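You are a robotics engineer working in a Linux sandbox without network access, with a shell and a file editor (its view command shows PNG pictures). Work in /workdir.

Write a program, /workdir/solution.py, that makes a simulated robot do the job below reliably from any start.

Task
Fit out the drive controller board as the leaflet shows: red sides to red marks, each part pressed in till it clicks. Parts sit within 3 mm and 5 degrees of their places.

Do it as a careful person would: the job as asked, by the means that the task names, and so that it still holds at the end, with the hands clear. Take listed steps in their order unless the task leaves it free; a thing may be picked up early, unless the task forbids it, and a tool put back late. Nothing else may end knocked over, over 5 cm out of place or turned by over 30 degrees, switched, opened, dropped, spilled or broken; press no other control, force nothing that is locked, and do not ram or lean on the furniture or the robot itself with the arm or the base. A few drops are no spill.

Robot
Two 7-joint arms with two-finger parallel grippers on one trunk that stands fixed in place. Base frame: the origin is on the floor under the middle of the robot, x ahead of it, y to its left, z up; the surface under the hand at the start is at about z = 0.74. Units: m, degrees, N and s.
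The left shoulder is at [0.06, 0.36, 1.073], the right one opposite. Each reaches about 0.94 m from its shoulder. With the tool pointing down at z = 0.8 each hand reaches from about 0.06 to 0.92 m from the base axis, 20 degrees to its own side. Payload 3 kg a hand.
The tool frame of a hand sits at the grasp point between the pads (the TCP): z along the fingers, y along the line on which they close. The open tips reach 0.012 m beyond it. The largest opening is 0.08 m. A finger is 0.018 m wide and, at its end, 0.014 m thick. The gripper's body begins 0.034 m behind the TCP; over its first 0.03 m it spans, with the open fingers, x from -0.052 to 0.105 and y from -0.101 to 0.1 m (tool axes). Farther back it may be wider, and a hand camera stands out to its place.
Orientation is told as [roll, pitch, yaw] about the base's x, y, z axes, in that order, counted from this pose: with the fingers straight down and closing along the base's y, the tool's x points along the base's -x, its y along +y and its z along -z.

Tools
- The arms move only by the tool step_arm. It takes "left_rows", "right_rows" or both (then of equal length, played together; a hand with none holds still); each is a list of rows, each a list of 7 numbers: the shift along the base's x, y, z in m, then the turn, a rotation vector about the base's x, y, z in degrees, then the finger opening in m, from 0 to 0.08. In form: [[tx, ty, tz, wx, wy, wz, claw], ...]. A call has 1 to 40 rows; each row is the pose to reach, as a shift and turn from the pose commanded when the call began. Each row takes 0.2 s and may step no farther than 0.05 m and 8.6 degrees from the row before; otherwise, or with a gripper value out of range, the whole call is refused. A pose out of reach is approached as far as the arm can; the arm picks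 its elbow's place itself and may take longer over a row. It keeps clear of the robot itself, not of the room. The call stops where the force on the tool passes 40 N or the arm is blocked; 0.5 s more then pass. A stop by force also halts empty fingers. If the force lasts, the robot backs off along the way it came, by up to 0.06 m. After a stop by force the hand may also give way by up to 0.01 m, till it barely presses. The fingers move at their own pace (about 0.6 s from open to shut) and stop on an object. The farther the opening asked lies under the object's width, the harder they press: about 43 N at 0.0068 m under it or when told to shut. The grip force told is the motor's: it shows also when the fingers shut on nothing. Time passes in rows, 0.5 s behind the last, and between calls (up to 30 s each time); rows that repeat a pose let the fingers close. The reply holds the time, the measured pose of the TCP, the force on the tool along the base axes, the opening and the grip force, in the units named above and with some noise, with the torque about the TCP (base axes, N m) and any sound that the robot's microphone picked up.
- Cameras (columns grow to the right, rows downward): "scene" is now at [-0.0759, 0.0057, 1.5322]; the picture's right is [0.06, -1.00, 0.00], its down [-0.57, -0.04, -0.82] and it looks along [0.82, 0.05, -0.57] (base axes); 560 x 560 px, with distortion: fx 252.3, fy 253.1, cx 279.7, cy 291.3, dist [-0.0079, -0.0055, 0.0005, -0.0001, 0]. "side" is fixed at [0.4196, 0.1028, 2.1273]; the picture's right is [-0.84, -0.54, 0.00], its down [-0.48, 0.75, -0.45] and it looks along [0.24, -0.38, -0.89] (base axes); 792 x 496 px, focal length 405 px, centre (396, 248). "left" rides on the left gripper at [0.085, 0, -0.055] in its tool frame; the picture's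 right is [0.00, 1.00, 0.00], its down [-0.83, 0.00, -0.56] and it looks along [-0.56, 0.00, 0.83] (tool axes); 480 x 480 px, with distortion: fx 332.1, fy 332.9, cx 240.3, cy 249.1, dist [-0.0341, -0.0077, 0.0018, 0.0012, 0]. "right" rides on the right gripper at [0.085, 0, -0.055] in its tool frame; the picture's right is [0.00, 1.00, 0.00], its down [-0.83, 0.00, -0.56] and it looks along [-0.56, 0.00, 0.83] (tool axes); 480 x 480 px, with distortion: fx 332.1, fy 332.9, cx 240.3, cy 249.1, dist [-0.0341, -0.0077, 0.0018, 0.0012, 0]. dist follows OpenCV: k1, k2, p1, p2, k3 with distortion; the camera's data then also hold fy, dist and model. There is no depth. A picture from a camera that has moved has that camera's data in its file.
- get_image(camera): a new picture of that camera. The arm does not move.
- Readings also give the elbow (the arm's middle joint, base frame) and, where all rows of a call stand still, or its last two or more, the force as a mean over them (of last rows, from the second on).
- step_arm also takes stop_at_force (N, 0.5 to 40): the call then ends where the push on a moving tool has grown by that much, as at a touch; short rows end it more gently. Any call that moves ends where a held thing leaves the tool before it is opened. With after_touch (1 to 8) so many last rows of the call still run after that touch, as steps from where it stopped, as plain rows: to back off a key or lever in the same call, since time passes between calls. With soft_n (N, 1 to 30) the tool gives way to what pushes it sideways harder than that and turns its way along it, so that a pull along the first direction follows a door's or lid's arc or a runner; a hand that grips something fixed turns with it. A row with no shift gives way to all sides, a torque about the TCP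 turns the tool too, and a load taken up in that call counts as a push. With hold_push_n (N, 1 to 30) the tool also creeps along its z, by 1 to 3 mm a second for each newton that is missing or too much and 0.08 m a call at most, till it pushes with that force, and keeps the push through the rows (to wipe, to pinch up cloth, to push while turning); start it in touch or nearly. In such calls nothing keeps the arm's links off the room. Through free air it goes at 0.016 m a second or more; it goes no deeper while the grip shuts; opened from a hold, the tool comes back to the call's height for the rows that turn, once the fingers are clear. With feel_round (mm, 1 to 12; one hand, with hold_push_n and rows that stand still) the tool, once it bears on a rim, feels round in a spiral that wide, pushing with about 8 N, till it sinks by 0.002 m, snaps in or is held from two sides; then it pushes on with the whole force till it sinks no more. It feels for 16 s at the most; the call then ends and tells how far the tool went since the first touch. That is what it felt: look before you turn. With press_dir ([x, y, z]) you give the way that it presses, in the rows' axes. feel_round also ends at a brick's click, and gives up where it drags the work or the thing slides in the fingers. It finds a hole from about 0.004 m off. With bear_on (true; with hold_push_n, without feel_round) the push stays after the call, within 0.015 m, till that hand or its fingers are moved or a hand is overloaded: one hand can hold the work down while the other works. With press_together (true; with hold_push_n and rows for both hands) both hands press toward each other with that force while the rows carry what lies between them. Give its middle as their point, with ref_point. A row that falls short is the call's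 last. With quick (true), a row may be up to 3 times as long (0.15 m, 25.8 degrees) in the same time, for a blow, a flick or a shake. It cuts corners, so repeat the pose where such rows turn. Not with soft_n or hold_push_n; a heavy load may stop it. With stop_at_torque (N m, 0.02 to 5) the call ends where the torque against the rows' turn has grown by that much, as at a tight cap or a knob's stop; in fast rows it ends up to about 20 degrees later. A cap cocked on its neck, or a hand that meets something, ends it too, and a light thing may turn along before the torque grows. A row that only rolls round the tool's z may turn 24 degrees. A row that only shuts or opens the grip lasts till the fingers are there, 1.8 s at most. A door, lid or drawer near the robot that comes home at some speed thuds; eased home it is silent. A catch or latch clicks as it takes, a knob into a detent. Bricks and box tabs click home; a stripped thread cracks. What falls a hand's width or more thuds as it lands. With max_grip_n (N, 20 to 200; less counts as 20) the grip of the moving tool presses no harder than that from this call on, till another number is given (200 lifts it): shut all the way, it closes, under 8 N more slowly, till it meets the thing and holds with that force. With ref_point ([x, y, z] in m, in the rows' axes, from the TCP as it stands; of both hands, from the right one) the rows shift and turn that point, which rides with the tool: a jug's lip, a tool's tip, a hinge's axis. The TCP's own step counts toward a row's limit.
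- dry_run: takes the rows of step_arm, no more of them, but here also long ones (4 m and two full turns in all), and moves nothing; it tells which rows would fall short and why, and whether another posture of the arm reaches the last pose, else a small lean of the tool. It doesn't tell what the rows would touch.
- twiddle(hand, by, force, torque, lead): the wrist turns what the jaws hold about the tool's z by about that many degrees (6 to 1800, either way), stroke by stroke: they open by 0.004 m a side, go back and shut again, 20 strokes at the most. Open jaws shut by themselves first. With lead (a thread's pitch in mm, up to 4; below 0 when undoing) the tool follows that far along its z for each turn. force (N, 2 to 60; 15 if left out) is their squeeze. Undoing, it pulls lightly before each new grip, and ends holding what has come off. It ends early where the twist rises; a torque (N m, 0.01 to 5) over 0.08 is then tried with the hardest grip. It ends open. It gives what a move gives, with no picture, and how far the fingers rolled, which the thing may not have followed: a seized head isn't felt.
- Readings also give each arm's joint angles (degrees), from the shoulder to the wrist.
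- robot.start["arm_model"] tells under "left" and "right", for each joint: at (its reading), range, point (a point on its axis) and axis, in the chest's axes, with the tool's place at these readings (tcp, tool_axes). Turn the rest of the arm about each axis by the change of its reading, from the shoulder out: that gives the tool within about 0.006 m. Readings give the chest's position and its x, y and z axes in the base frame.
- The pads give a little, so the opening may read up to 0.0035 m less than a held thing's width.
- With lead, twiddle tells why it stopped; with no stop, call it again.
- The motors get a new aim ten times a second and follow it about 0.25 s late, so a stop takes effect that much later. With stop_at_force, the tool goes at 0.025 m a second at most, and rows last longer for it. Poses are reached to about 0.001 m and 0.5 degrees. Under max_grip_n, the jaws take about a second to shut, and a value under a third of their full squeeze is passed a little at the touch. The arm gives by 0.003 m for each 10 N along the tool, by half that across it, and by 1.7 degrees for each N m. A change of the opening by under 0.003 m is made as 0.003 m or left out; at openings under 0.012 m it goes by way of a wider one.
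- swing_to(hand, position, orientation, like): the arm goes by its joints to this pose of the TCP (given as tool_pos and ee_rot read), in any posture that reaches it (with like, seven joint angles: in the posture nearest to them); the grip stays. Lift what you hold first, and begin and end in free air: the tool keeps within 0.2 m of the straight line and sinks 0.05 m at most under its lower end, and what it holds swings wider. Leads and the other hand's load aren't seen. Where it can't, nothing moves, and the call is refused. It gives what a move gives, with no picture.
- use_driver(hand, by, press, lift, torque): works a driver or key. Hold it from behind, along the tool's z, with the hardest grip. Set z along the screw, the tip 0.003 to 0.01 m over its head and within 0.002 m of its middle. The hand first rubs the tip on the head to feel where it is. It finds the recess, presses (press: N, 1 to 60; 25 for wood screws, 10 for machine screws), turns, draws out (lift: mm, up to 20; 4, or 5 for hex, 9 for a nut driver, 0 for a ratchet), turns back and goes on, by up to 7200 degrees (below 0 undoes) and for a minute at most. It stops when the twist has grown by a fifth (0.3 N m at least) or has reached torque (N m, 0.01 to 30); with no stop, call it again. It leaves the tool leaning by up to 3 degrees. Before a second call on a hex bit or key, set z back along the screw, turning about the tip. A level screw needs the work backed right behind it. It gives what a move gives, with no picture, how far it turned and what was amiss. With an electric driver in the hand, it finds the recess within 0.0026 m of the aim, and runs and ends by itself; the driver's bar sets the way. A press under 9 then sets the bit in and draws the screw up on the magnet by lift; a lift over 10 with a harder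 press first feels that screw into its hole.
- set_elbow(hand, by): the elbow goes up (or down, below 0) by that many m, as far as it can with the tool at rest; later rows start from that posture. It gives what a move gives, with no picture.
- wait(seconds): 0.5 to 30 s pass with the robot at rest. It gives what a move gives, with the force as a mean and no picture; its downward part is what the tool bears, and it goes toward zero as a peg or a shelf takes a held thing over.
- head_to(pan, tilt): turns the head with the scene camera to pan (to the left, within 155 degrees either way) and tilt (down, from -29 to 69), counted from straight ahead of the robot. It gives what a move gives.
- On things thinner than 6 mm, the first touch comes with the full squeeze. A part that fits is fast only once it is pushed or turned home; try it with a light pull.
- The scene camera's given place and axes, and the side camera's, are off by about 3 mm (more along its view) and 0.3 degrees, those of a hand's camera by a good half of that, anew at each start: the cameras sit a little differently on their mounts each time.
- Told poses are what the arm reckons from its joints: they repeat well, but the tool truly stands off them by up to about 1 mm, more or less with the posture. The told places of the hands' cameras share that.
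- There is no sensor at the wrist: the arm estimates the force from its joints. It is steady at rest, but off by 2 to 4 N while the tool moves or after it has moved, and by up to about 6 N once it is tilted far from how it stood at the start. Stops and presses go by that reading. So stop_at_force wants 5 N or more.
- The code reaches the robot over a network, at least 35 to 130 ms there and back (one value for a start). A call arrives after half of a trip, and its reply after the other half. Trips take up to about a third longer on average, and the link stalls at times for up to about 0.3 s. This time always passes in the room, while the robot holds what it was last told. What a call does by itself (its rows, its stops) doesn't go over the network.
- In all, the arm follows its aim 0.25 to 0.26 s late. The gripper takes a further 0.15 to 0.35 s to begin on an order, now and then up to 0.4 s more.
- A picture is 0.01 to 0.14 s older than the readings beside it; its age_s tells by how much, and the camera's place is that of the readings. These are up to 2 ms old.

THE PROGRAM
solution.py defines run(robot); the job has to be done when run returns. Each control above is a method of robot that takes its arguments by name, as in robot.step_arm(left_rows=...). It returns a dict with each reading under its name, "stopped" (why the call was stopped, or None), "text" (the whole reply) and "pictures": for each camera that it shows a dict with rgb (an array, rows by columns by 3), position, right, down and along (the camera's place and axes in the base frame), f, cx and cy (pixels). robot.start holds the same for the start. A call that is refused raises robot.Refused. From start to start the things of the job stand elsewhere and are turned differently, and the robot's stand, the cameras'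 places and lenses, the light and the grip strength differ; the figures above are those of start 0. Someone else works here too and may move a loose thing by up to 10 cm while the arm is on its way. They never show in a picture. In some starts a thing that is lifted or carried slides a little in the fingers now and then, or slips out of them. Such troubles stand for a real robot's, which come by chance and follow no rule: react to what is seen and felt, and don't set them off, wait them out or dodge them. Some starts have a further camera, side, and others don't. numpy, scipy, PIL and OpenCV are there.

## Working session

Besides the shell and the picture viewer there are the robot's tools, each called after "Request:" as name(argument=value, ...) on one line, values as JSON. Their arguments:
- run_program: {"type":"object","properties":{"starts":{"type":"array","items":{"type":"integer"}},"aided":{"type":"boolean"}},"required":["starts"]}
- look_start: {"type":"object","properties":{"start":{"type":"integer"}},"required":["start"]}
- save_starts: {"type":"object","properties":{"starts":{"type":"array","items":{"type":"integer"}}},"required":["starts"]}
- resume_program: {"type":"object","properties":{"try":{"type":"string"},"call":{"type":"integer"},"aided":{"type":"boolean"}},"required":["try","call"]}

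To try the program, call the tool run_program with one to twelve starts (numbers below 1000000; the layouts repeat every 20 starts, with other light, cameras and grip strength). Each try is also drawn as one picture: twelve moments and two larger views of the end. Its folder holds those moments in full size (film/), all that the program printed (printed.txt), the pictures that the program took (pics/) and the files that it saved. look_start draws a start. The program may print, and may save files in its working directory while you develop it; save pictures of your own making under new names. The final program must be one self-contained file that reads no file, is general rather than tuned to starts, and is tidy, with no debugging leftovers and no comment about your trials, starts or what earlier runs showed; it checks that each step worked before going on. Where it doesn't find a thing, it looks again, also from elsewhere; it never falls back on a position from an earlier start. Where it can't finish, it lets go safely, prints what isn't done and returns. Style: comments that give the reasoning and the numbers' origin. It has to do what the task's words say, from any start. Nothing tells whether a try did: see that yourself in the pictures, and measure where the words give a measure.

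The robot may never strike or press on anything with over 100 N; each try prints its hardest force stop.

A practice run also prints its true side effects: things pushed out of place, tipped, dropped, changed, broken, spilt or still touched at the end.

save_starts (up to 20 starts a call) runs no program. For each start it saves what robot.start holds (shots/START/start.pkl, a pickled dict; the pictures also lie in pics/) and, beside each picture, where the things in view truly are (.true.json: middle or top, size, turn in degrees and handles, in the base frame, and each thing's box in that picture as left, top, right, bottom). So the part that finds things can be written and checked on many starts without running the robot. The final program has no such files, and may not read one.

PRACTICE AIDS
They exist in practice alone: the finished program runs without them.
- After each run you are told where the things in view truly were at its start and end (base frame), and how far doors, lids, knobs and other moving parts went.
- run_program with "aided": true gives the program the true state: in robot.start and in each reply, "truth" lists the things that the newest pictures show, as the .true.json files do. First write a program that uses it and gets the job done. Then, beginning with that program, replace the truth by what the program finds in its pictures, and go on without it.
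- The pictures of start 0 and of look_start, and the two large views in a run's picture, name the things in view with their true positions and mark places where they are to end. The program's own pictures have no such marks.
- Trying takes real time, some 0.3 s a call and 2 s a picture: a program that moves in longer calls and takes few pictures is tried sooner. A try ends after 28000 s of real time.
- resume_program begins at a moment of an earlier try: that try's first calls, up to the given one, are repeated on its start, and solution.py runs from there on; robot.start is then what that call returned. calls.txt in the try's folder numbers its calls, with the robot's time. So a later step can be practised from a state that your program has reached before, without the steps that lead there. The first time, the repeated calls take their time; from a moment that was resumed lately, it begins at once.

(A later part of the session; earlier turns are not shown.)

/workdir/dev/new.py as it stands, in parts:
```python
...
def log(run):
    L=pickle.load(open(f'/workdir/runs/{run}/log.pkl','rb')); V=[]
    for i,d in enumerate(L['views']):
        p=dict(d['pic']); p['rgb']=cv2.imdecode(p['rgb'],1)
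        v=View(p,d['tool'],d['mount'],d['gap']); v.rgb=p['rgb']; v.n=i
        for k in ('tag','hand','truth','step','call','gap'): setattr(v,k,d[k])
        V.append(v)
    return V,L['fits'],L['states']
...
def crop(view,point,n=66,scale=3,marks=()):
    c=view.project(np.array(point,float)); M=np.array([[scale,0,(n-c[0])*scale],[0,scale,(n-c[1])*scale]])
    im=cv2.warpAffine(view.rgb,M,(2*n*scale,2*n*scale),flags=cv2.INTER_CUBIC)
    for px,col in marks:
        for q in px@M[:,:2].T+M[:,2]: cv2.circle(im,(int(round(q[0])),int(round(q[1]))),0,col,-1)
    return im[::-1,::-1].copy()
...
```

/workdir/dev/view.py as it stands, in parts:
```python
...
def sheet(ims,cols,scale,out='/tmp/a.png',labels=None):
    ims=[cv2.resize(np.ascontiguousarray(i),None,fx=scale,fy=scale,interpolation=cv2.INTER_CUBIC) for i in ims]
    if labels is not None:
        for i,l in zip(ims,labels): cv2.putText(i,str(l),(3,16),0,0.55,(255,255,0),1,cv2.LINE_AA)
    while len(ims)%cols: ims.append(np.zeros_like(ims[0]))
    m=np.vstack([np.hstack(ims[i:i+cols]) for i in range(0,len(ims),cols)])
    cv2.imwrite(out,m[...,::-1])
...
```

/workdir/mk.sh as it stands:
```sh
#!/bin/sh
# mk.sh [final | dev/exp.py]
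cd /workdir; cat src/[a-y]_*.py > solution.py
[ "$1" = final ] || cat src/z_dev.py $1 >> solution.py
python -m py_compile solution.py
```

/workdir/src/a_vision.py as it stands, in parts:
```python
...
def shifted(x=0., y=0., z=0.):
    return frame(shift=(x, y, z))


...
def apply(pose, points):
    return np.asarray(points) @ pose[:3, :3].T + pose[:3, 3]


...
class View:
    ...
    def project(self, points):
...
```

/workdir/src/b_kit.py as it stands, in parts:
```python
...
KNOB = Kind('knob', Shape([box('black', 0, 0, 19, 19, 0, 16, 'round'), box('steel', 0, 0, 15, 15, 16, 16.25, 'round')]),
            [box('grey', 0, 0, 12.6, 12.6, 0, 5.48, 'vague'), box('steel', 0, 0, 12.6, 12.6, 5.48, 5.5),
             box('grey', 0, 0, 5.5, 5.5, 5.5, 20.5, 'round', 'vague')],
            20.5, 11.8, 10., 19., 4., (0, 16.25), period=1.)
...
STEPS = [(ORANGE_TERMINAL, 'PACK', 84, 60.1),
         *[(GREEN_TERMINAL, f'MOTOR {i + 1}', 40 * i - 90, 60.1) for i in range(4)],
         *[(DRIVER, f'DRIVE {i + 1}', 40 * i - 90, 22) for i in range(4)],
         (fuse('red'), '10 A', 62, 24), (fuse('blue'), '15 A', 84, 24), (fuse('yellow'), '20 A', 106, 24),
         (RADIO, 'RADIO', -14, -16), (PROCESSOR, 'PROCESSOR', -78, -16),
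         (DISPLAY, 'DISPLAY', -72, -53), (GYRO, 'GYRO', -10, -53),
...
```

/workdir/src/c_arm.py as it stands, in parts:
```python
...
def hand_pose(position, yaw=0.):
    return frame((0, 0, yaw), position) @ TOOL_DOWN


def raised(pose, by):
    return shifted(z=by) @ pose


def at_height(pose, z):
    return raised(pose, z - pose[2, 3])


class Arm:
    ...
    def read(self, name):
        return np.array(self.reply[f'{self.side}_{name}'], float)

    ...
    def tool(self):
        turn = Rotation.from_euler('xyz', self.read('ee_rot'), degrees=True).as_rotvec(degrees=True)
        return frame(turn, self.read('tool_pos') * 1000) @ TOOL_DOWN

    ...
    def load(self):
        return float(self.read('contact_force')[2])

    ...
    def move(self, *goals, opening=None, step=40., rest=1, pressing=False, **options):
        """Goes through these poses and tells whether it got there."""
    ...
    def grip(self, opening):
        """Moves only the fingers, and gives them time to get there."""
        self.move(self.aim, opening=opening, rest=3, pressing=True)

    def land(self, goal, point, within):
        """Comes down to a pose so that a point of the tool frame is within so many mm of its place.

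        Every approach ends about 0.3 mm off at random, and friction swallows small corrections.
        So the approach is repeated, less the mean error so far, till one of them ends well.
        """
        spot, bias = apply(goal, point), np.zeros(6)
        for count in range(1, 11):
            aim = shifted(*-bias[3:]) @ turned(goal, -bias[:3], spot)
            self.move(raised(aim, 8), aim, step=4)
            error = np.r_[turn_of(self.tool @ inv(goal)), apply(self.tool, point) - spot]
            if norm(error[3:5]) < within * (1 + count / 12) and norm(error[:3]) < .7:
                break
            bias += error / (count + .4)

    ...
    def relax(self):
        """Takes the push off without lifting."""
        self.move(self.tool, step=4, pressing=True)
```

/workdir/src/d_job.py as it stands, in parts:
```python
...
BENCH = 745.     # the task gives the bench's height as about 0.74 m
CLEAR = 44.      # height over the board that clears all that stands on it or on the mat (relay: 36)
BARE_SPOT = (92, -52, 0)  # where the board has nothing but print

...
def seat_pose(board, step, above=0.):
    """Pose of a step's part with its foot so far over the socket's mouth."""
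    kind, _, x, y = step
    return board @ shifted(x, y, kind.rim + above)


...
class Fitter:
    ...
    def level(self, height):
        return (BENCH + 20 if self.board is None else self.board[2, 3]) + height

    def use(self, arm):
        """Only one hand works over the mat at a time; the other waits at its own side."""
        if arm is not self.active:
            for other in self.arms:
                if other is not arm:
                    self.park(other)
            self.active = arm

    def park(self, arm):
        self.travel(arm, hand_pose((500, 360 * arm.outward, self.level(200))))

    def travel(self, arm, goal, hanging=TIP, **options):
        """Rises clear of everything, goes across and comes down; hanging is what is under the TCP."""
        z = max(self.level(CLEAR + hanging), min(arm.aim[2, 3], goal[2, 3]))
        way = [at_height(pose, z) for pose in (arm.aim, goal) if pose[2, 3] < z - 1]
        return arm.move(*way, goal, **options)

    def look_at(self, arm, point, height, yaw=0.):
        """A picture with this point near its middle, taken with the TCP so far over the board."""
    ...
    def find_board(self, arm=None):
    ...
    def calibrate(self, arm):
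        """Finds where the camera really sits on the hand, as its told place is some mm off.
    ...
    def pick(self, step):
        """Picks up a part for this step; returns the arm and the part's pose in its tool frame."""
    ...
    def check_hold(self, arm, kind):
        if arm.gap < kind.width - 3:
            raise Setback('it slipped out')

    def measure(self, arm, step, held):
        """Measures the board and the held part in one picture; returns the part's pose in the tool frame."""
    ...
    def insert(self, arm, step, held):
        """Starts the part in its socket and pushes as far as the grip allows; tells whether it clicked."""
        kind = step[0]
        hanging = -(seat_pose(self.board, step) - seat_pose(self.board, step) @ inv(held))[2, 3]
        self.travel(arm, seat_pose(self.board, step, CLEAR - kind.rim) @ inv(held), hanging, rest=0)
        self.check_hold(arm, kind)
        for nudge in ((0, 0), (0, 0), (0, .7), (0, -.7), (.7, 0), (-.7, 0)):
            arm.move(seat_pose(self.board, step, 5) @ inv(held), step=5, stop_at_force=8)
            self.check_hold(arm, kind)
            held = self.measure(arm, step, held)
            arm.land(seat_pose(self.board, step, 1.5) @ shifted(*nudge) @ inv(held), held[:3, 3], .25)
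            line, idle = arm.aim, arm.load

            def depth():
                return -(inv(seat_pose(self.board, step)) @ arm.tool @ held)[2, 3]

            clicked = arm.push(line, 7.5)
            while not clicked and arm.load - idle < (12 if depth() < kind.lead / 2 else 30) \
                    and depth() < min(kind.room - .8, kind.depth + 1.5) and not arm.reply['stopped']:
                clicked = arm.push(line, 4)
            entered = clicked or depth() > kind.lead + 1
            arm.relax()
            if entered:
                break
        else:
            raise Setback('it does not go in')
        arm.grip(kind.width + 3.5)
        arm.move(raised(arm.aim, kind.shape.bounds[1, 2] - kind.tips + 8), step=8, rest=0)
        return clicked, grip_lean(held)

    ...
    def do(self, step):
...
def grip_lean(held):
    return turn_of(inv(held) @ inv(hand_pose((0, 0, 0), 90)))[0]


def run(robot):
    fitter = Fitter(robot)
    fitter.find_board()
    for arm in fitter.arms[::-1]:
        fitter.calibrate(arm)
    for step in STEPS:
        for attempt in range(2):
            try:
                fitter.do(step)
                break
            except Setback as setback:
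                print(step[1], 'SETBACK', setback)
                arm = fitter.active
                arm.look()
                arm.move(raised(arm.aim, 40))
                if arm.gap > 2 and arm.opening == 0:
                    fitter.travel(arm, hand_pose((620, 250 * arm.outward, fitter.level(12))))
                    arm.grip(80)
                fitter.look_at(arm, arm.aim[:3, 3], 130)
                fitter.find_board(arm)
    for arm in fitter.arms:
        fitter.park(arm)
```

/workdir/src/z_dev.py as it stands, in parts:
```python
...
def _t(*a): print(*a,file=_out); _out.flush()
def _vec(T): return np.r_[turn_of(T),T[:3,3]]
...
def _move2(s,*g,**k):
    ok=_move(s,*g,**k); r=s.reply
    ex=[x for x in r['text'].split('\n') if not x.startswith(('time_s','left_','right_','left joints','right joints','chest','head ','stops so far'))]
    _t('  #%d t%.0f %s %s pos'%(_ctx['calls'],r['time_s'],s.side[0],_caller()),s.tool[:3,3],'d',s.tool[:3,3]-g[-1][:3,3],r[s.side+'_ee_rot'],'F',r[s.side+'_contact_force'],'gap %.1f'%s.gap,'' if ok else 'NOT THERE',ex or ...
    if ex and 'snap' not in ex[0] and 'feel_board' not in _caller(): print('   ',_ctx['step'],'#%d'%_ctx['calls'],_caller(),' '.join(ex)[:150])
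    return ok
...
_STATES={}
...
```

Request:
run_program(starts=[0], aided=true)

```text
start 0: the program ran to its end; ended at 105 s after 70 calls; force stops 0; side effects: none; picture: runs/009_start0/film.png
truly, at the start (base frame, m): drive controller board middle [0.692, -0.055, 0.769], turned -90.0 degrees; purple driver module middle [0.762, 0.23, 0.761], turned -90.0 degrees; green terminal block middle [0.826, 0.23, 0.762], turned -90.0 degrees; purple driver module middle [0.762, 0.188, 0.761], turned -90.0 degrees; green terminal block middle [0.826, 0.188, 0.762], turned -90.0 degrees; purple driver module middle [0.762, 0.146, 0.761], turned -90.0 degrees; green terminal block middle [0.826, 0.146, 0.762], turned -90.0 degrees; purple driver module middle [0.762, 0.104, 0.761], turned -90.0 degrees; green terminal block middle [0.826, 0.104, 0.762], turned -90.0 degrees; orange terminal block middle [0.826, -0.34, 0.762], turned -90.0 degrees; red fuse middle [0.824, -0.215, 0.763], turned -90.0 degrees; blue fuse middle [0.824, -0.253, 0.763], turned -90.0 degrees; yellow fuse middle [0.824, -0.291, 0.763], turned -90.0 degrees; blue processor module middle [0.702, 0.205, 0.758], turned -90.0 degrees; black radio module middle [0.702, 0.125, 0.758], turned -90.0 degrees; grey relay middle [0.757, -0.235, 0.77], turned -90.0 degrees
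truly, at the end (base frame, m): drive controller board middle [0.692, -0.055, 0.769], turned -90.0 degrees; purple driver module middle [0.762, 0.23, 0.761], turned -90.0 degrees; green terminal block middle [0.826, 0.23, 0.762], turned -90.0 degrees; purple driver module middle [0.762, 0.188, 0.761], turned -90.0 degrees; green terminal block middle [0.826, 0.188, 0.762], turned -90.0 degrees; purple driver module middle [0.762, 0.146, 0.761], turned -90.0 degrees; green terminal block middle [0.826, 0.146, 0.762], turned -90.0 degrees; purple driver module middle [0.762, 0.104, 0.761], turned -90.0 degrees; green terminal block middle [0.826, 0.104, 0.762], turned -90.0 degrees; orange terminal block middle [0.826, -0.34, 0.762], turned -90.0 degrees; red fuse middle [0.824, -0.215, 0.763], turned -90.0 degrees; blue fuse middle [0.824, -0.253, 0.763], turned -90.0 degrees; yellow fuse middle [0.824, -0.291, 0.763], turned -90.0 degrees; blue processor module middle [0.702, 0.205, 0.758], turned -90.0 degrees; black radio module middle [0.702, 0.125, 0.758], turned -90.0 degrees; grey relay middle [0.757, -0.235, 0.77], turned -90.0 degrees
ped in row 15 (right hand): the force on the tool changed by as much as was asked; the commanded pose now lies on the row's line, as far along as 
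lean 20 gap 20 tcp [ 630.  -280.2  765.6] [0.0, -19.9, -0.1] F [-2.3, -0.5, 5.0] T [0.05, 0.0, 0.1] [13.7, 35.4, -7.0, 130.4, -11.6, -5.5, 20.6]
     #30 touch<run stopped in row 15 (right hand): the force on the tool changed by as much as was asked; the commanded pose now lies on the row's line, as far along as 
lean 30 gap 20 tcp [ 629.9 -279.8  766.1] [-0.1, -30.1, 0.1] F [-1.8, -1.3, 4.4] T [0.06, 0.09, 0.11] [24.7, 39.7, -17.7, 133.3, -11.6, -21.6, 25.6]
     #36 touch<run right hand out of reach, approached as far as the arm can: row 6 (row 6: joint 6 at its end (1 is at the shoulder); short by 0.004 m and 0.0 degrees)
lean 40 gap 20 tcp [ 630.4 -279.5  801.7] [-0.3, -39.8, 0.1] F [-2.3, -1.0, 1.1] T [0.12, -0.15, 0.16] [28.6, 38.1, -19.1, 137.5, -0.9, -32.5, 18.3]
     #42 touch<run stopped in row 17 (right hand): the force on the tool changed by as much as was asked; the commanded pose now lies on the row's line, as far along as 
lean -30 gap 20 tcp [ 519.7 -280.2  755. ] [0.1, 29.8, 0.0] F [-0.9, -0.3, 7.1] T [0.05, 0.26, 0.19] [9.0, 34.7, -0.5, 119.0, 5.6, 55.9, 4.2]
     #48 touch<run stopped in row 17 (right hand): the force on the tool changed by as much as was asked; the commanded pose now lies on the row's line, as far along as 
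lean -45 gap 20 tcp [ 520.2 -279.6  754.7] [0.1, 45.2, 0.1] F [-0.1, -0.1, 8.6] T [-0.2, 0.18, 0.42] [7.8, 43.5, -0.1, 104.6, 5.7, 76.9, 4.1]
     #54 touch<run stopped in row 16 (right hand): the force on the tool changed by as much as was asked; the commanded pose now lies on the row's line, as far along as 
lean -55 gap 20 tcp [ 520.1 -280.6  759.3] [0.1, 54.3, 0.1] F [-1.4, 0.0, 5.1] T [-0.02, -0.33, 0.12] [6.9, 49.1, 0.3, 95.7, 5.6, 89.2, 4.3]
     #60 touch<run stopped in row 13 (right hand): the force on the tool changed by as much as was asked; the commanded pose now lies on the row's line, as far along as 
lean -65 gap 20 tcp [ 519.7 -279.8  771.7] [-0.1, 64.7, -0.1] F [-0.6, -0.4, 5.4] T [0.19, -0.11, 0.32] [6.1, 55.4, 0.9, 85.4, 5.9, 103.7, 4.9]
     #66 touch<run stopped in row 11 (right hand): the force on the tool changed by as much as was asked; the commanded pose now lies on the row's line, as far along as 
lean -75 gap 20 tcp [ 519.9 -279.6  783.8] [0.1, 74.9, 0.1] F [-1.3, -1.3, 6.5] T [0.01, -0.32, 0.11] [5.4, 62.5, 1.4, 74.4, 6.3, 117.7, 5.8]
real 84 s
```

```bash
cd /workdir && grep "^lean" runs/009_start0/printed.txt | head -3; grep "#3[5-7]" runs/009_start0/trace.txt | cut -c1-700; cat > /tmp/t.py <<'EOF'
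exec(open('/workdir/dev/new.py').read())
V,F,S=log('009_start0')
sheet([V[i].rgb[::-1,::-1] for i in (0,1,2,3)],2,1.5)
EOF
python /tmp/t.py
```

```text
lean 0 gap 20 tcp [ 539.7 -249.5  752.3] [0.0, -0.1, 0.0] F [-0.8, 0.9, 5.9] T [-0.12, 0.13, 0.08] [9.3, 29.1, 2.8, 136.0, -5.2, 14.9, 16.8]
lean 0 gap 20 tcp [ 625.9 -280.1  763.4] [0.0, -0.1, 0.0] F [-0.9, -0.2, 6.1] T [-0.01, 0.05, 0.08] [5.2, 35.0, 2.5, 120.5, -3.5, 24.6, 10.4]
lean 20 gap 20 tcp [ 630.  -280.2  765.6] [0.0, -19.9, -0.1] F [-2.3, -0.5, 5.0] T [0.05, 0.0, 0.1] [13.7, 35.4, -7.0, 130.4, -11.6, -5.5, 20.6]
  #35 t54 r touch<run pos [ 630.  -279.9  829.9] d [ 0.   0.1 -0.1] [-0.2, -40.3, 0.2] F [-2.4, 0.2, 0.8] gap 20.0  
  #36 t56 r touch<run pos [ 630.7 -279.6  803.7] d [ 0.7  0.4 63.7] [-0.3, -39.8, 0.1] F [-2.3, -0.6, 0.1] gap 20.0 NOT THERE ['right hand out of reach, approached as far as the arm can: row 6 (row 6: joint 6 at its end (1 is at the shoulder); short by 0.004 m and 0.0 degrees)']
  #37 t58 r push<touch pos [ 630.4 -279.5  801.7] d [-0.3  0.1  0. ] [-0.3, -39.8, 0.1] F [-2.3, -1.0, 1.1] gap 20.0  
```

View /tmp/a.png

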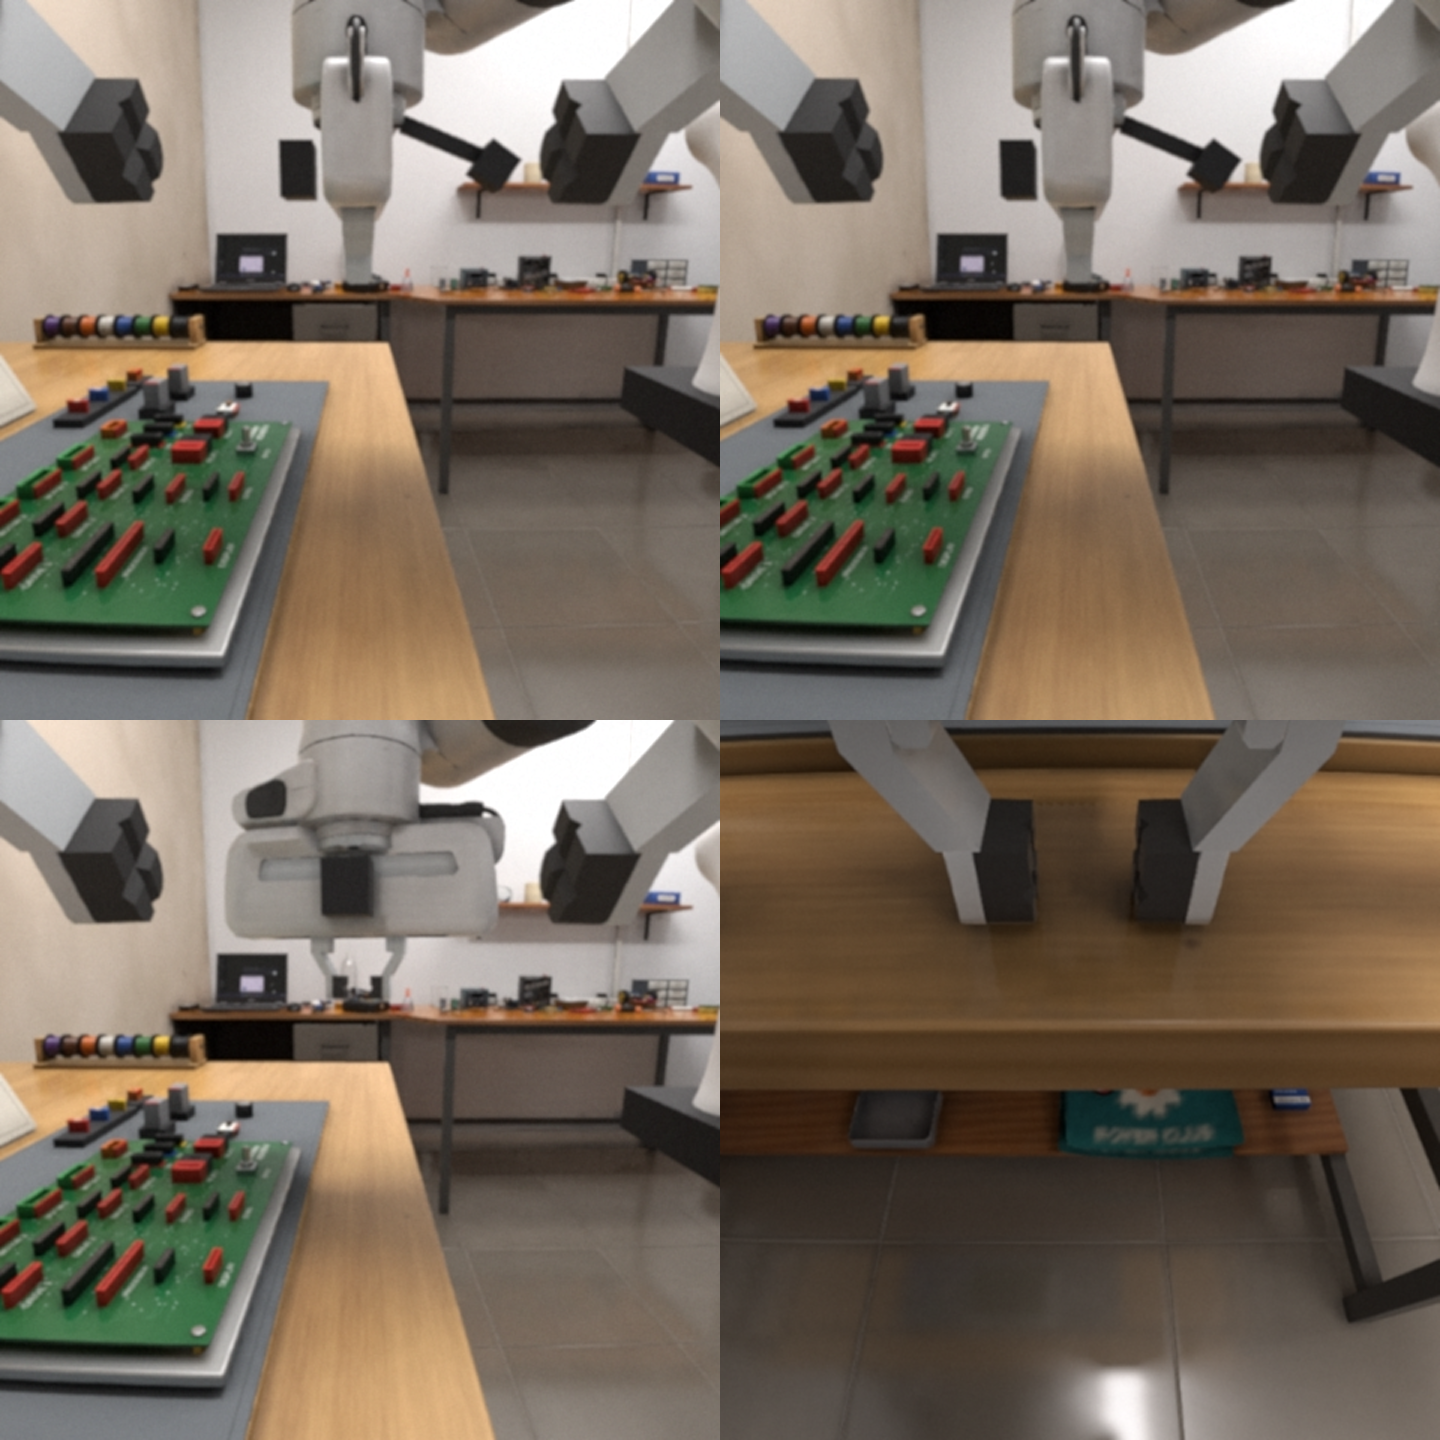

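```bash
cd /workdir && cat > /tmp/t.py <<'EOF'
exec(open('/workdir/dev/new.py').read())
V,F,S=log('009_start0')
V2,_,_=log('008_start4')
def g(im): return (255*(im/255.)**.5).astype(np.uint8)
ims=[]
for v in (V[0],V[3],V2[35],V2[60],V2[76],V2[43]):
    c=apply(v.tool,(0,-v.gap/2,3)); 
    box_=np.array([(x,-v.gap/2,z) for x in (-9,9) for z in np.arange(-8,12.1,1)]+[(x,-v.gap/2,z) for z in (-8,12) for x in np.arange(-9,9.1,1)])
    ims.append(g(crop(v,c,55,4,[(v.project(apply(v.tool,box_)),(255,255,0))])))
sheet(ims,3,1)
EOF
python /tmp/t.py
```

```text
(no output)
```

View /tmp/a.png

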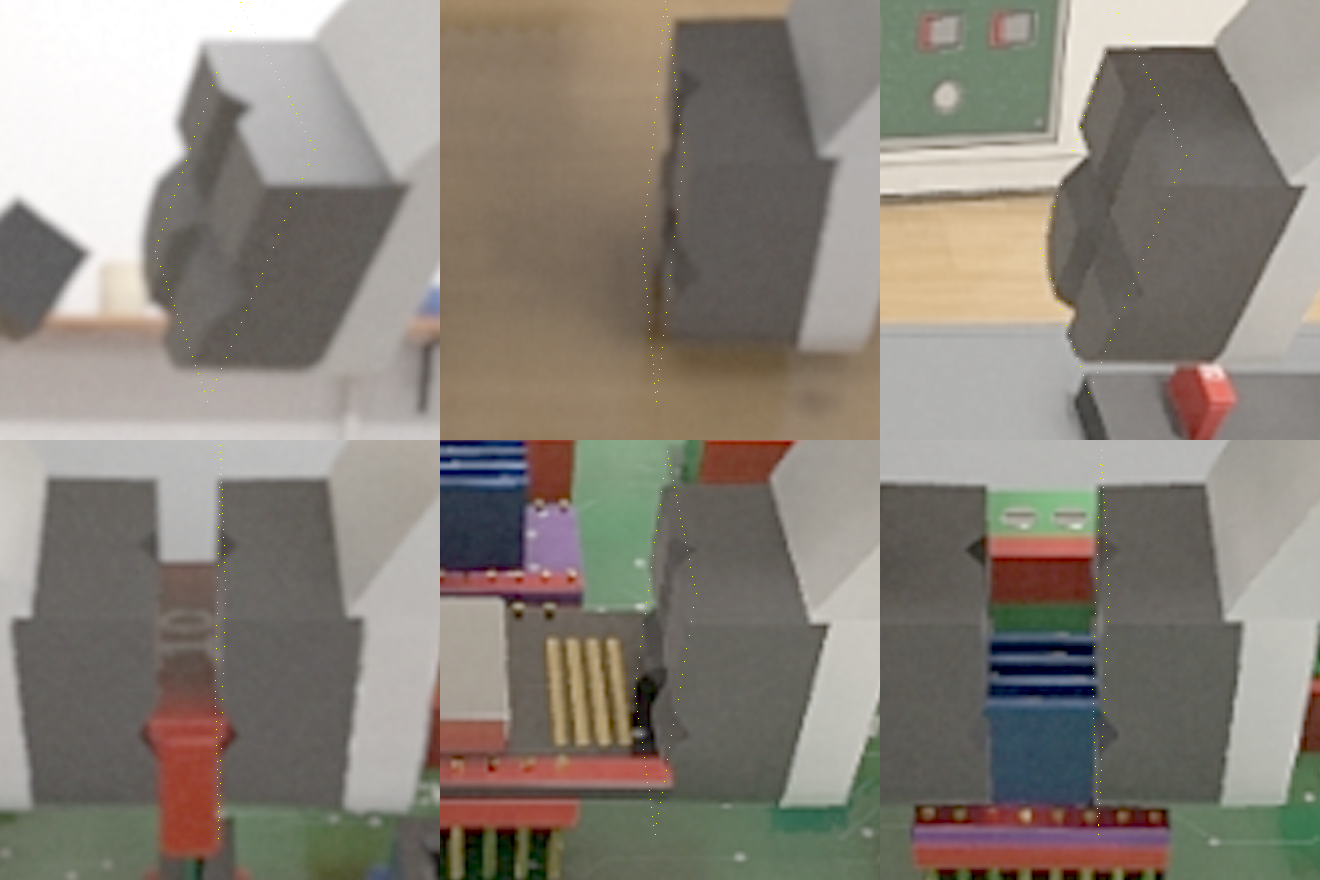

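```bash
cd /workdir && python - <<'EOF'
p='src/d_job.py'; s=open(p).read()
s=s.replace("""CLEAR = 44.      # height over the board that clears all that stands on it or on the mat (relay: 36)
""","")
s=s.replace("""    def use(self, arm):""","""    def clearance(self):
        \"\"\"Height over the board that just clears all that stands on it or on the mat.\"\"\"
        tops = [kind.rim - kind.depth + kind.shape.bounds[1, 2] for kind, *_ in self.done]
        return max([KNOB.rim, *tops]) + 6

    def use(self, arm):""")
s=s.replace("self.level(CLEAR + hanging)","self.level(self.clearance() + hanging)").replace("CLEAR - kind.rim","self.clearance() - kind.rim")
s=s.replace("""            arm.land(seat_pose(self.board, step, 1.5) @ shifted(*nudge) @ inv(held), held[:3, 3], .25)
""","""            arm.land(seat_pose(self.board, step, 1.5) @ shifted(*nudge) @ inv(held), held[:3, 3], .25)
            self.check_hold(arm, kind)
""")
s=s.replace("""                arm.move(raised(arm.aim, 40))
                if arm.gap > 2""","""                where = arm.tool[:3, 3]
                arm.move(raised(arm.aim, 40))
                if arm.gap > 2""")
s=s.replace("""                fitter.look_at(arm, arm.aim[:3, 3], 130)
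                fitter.find_board(arm)
""","""                for yaw in (0, -70, 70):
                    fitter.look_at(arm, where, 95, yaw)
                if 'slipped' in str(setback):
                    break
""")
open(p,'w').write(s)
p='src/c_arm.py'; s=open(p).read()
s=s.replace("""            self.move(raised(aim, 8), aim, step=4)
""","""            if not self.move(raised(aim, 8), aim, step=4):
                break
""")
open(p,'w').write(s)
import pickle
d={}
for i in range(20):
    r=pickle.load(open(f'shots/{i}/start.pkl','rb')); d[i]=[round(x,3) for x in r['left_tool_pos']+r['right_tool_pos']]
open('dev/which.py','w').write(f"_STARTS={d}\ndef _which(robot):\n    p=np.r_[robot.start['left_tool_pos'],robot.start['right_tool_pos']]\n    return min(_STARTS,key=lambda i:norm(p-_STARTS[i]))\n")
EOF
cat dev/which.py > dev/exp_drop.py; cat >> dev/exp_drop.py <<'EOF'
_normal=_run
def _insert_feel(self,arm,step,held):
    kind=step[0]
    hanging = -(seat_pose(self.board, step) - seat_pose(self.board, step) @ inv(held))[2, 3]
    self.travel(arm, seat_pose(self.board, step, self.clearance() - kind.rim) @ inv(held), hanging, rest=0)
    self.check_hold(arm, kind)
    arm.move(seat_pose(self.board, step, 4) @ inv(held), step=5, stop_at_force=8)
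    self.check_hold(arm, kind)
    held = self.measure(arm, step, held)
    a=_rng.uniform(0,6.28); off=_rng.choice([0,.6,1.,1.])*np.array([np.cos(a),np.sin(a)])
    arm.land(seat_pose(self.board, step, 1) @ shifted(*off)@ inv(held), held[:3, 3], 9)
    self.check_hold(arm, kind)
    rel=lambda: _vec(inv(seat_pose(self.board, step)) @ arm.tool @ held)
    before=rel(); t=arm.reply['time_s']
    arm.move(arm.aim,rest=1,pressing=True,hold_push_n=14 if kind.room<10 else 28,feel_round=2,press_dir=[0,0,-1])
    clicked='snap' in arm.reply['text']
    _t('  !FEEL',before[3:],'->',rel(),'%.0fs'%(arm.reply['time_s']-t),clicked,arm.reply['stopped'],arm.read('contact_force'))
    self.check_hold(arm, kind)
    arm.relax()
    if rel()[5]>-2.2: 
        return _insert0(self,arm,step,held)
    arm.grip(kind.width + 3.5)
    arm.move(raised(arm.aim, kind.shape.bounds[1, 2] - kind.tips + 8), step=8, rest=0)
    return clicked, grip_lean(held)
_insert0=Fitter.insert
def _run(robot):
    global _rng
    n=_which(robot); _rng=np.random.default_rng(n); print('start',n)
    if n in (11,14): Fitter.insert=_insert_feel
    K={5:0,9:0,12:5,13:5,15:9,17:12}
    if n not in K: return _normal(robot)
    f=Fitter(robot); f.find_board()
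    for arm in f.arms[::-1]: f.calibrate(arm)
    for i,step in enumerate(STEPS):
        try:
            if i<K[n]: f.do(step); continue
            _ctx['step']=step[1]; _t('=====',step[1],'#%d'%_ctx['calls'])
            _STATES[_ctx['calls']]=dict(board=f.board,done=[STEPS.index(x) for x in f.done],mounts=[a.mount for a in f.arms])
            arm,held=f.pick(step); kind=step[0]
            top=seat_pose(f.board,step,f.clearance()-kind.rim)@inv(held)
            a=at_height(arm.aim,top[2,3]); u=_rng.uniform(.15,1.2)
            if u<1:
                mid=top.copy(); mid[:3,3]=a[:3,3]+u*(top[:3,3]-a[:3,3]); 
                back=a[:3,3]-top[:3,3]; back*=min(1,45/norm(back)/u,) *u
                pre=shifted(*back)@mid
                arm.move(a,pre,rest=0)
                end=shifted(*-back*.5)@mid
                arm.move(pre,mid,end,opening=kind.width+10,step=30,rest=2)
            else:
                arm.move(a,top); arm.move(seat_pose(f.board,step,_rng.uniform(3,12))@shifted(*_rng.normal(0,.5,2))@inv(held),step=5,stop_at_force=8); mid=arm.aim
                arm.grip(kind.width+5)
            _t('  !DROP u %.2f'%u,mid[:3,3])
            arm.move(raised(arm.aim,30))
            for yaw in (0,-70,70): f.look_at(arm,mid[:3,3],95,yaw)
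        except Setback as e:
            print(step[1],'SETBACK',e); arm=f.active; w=arm.tool[:3,3]; arm.move(raised(arm.aim,40))
            if arm.gap>2 and arm.opening==0:
                f.travel(arm, hand_pose((620, 250 * arm.outward, f.level(12)))); arm.grip(80)
            for yaw in (0,-70,70): f.look_at(arm,w,95,yaw)
    for arm in f.arms: f.park(arm)
EOF
sed -i "s/    if ex and 'snap' not in ex\[0\].*//" src/z_dev.py; ./mk.sh dev/exp_drop.py
```

```text
(no output)
```

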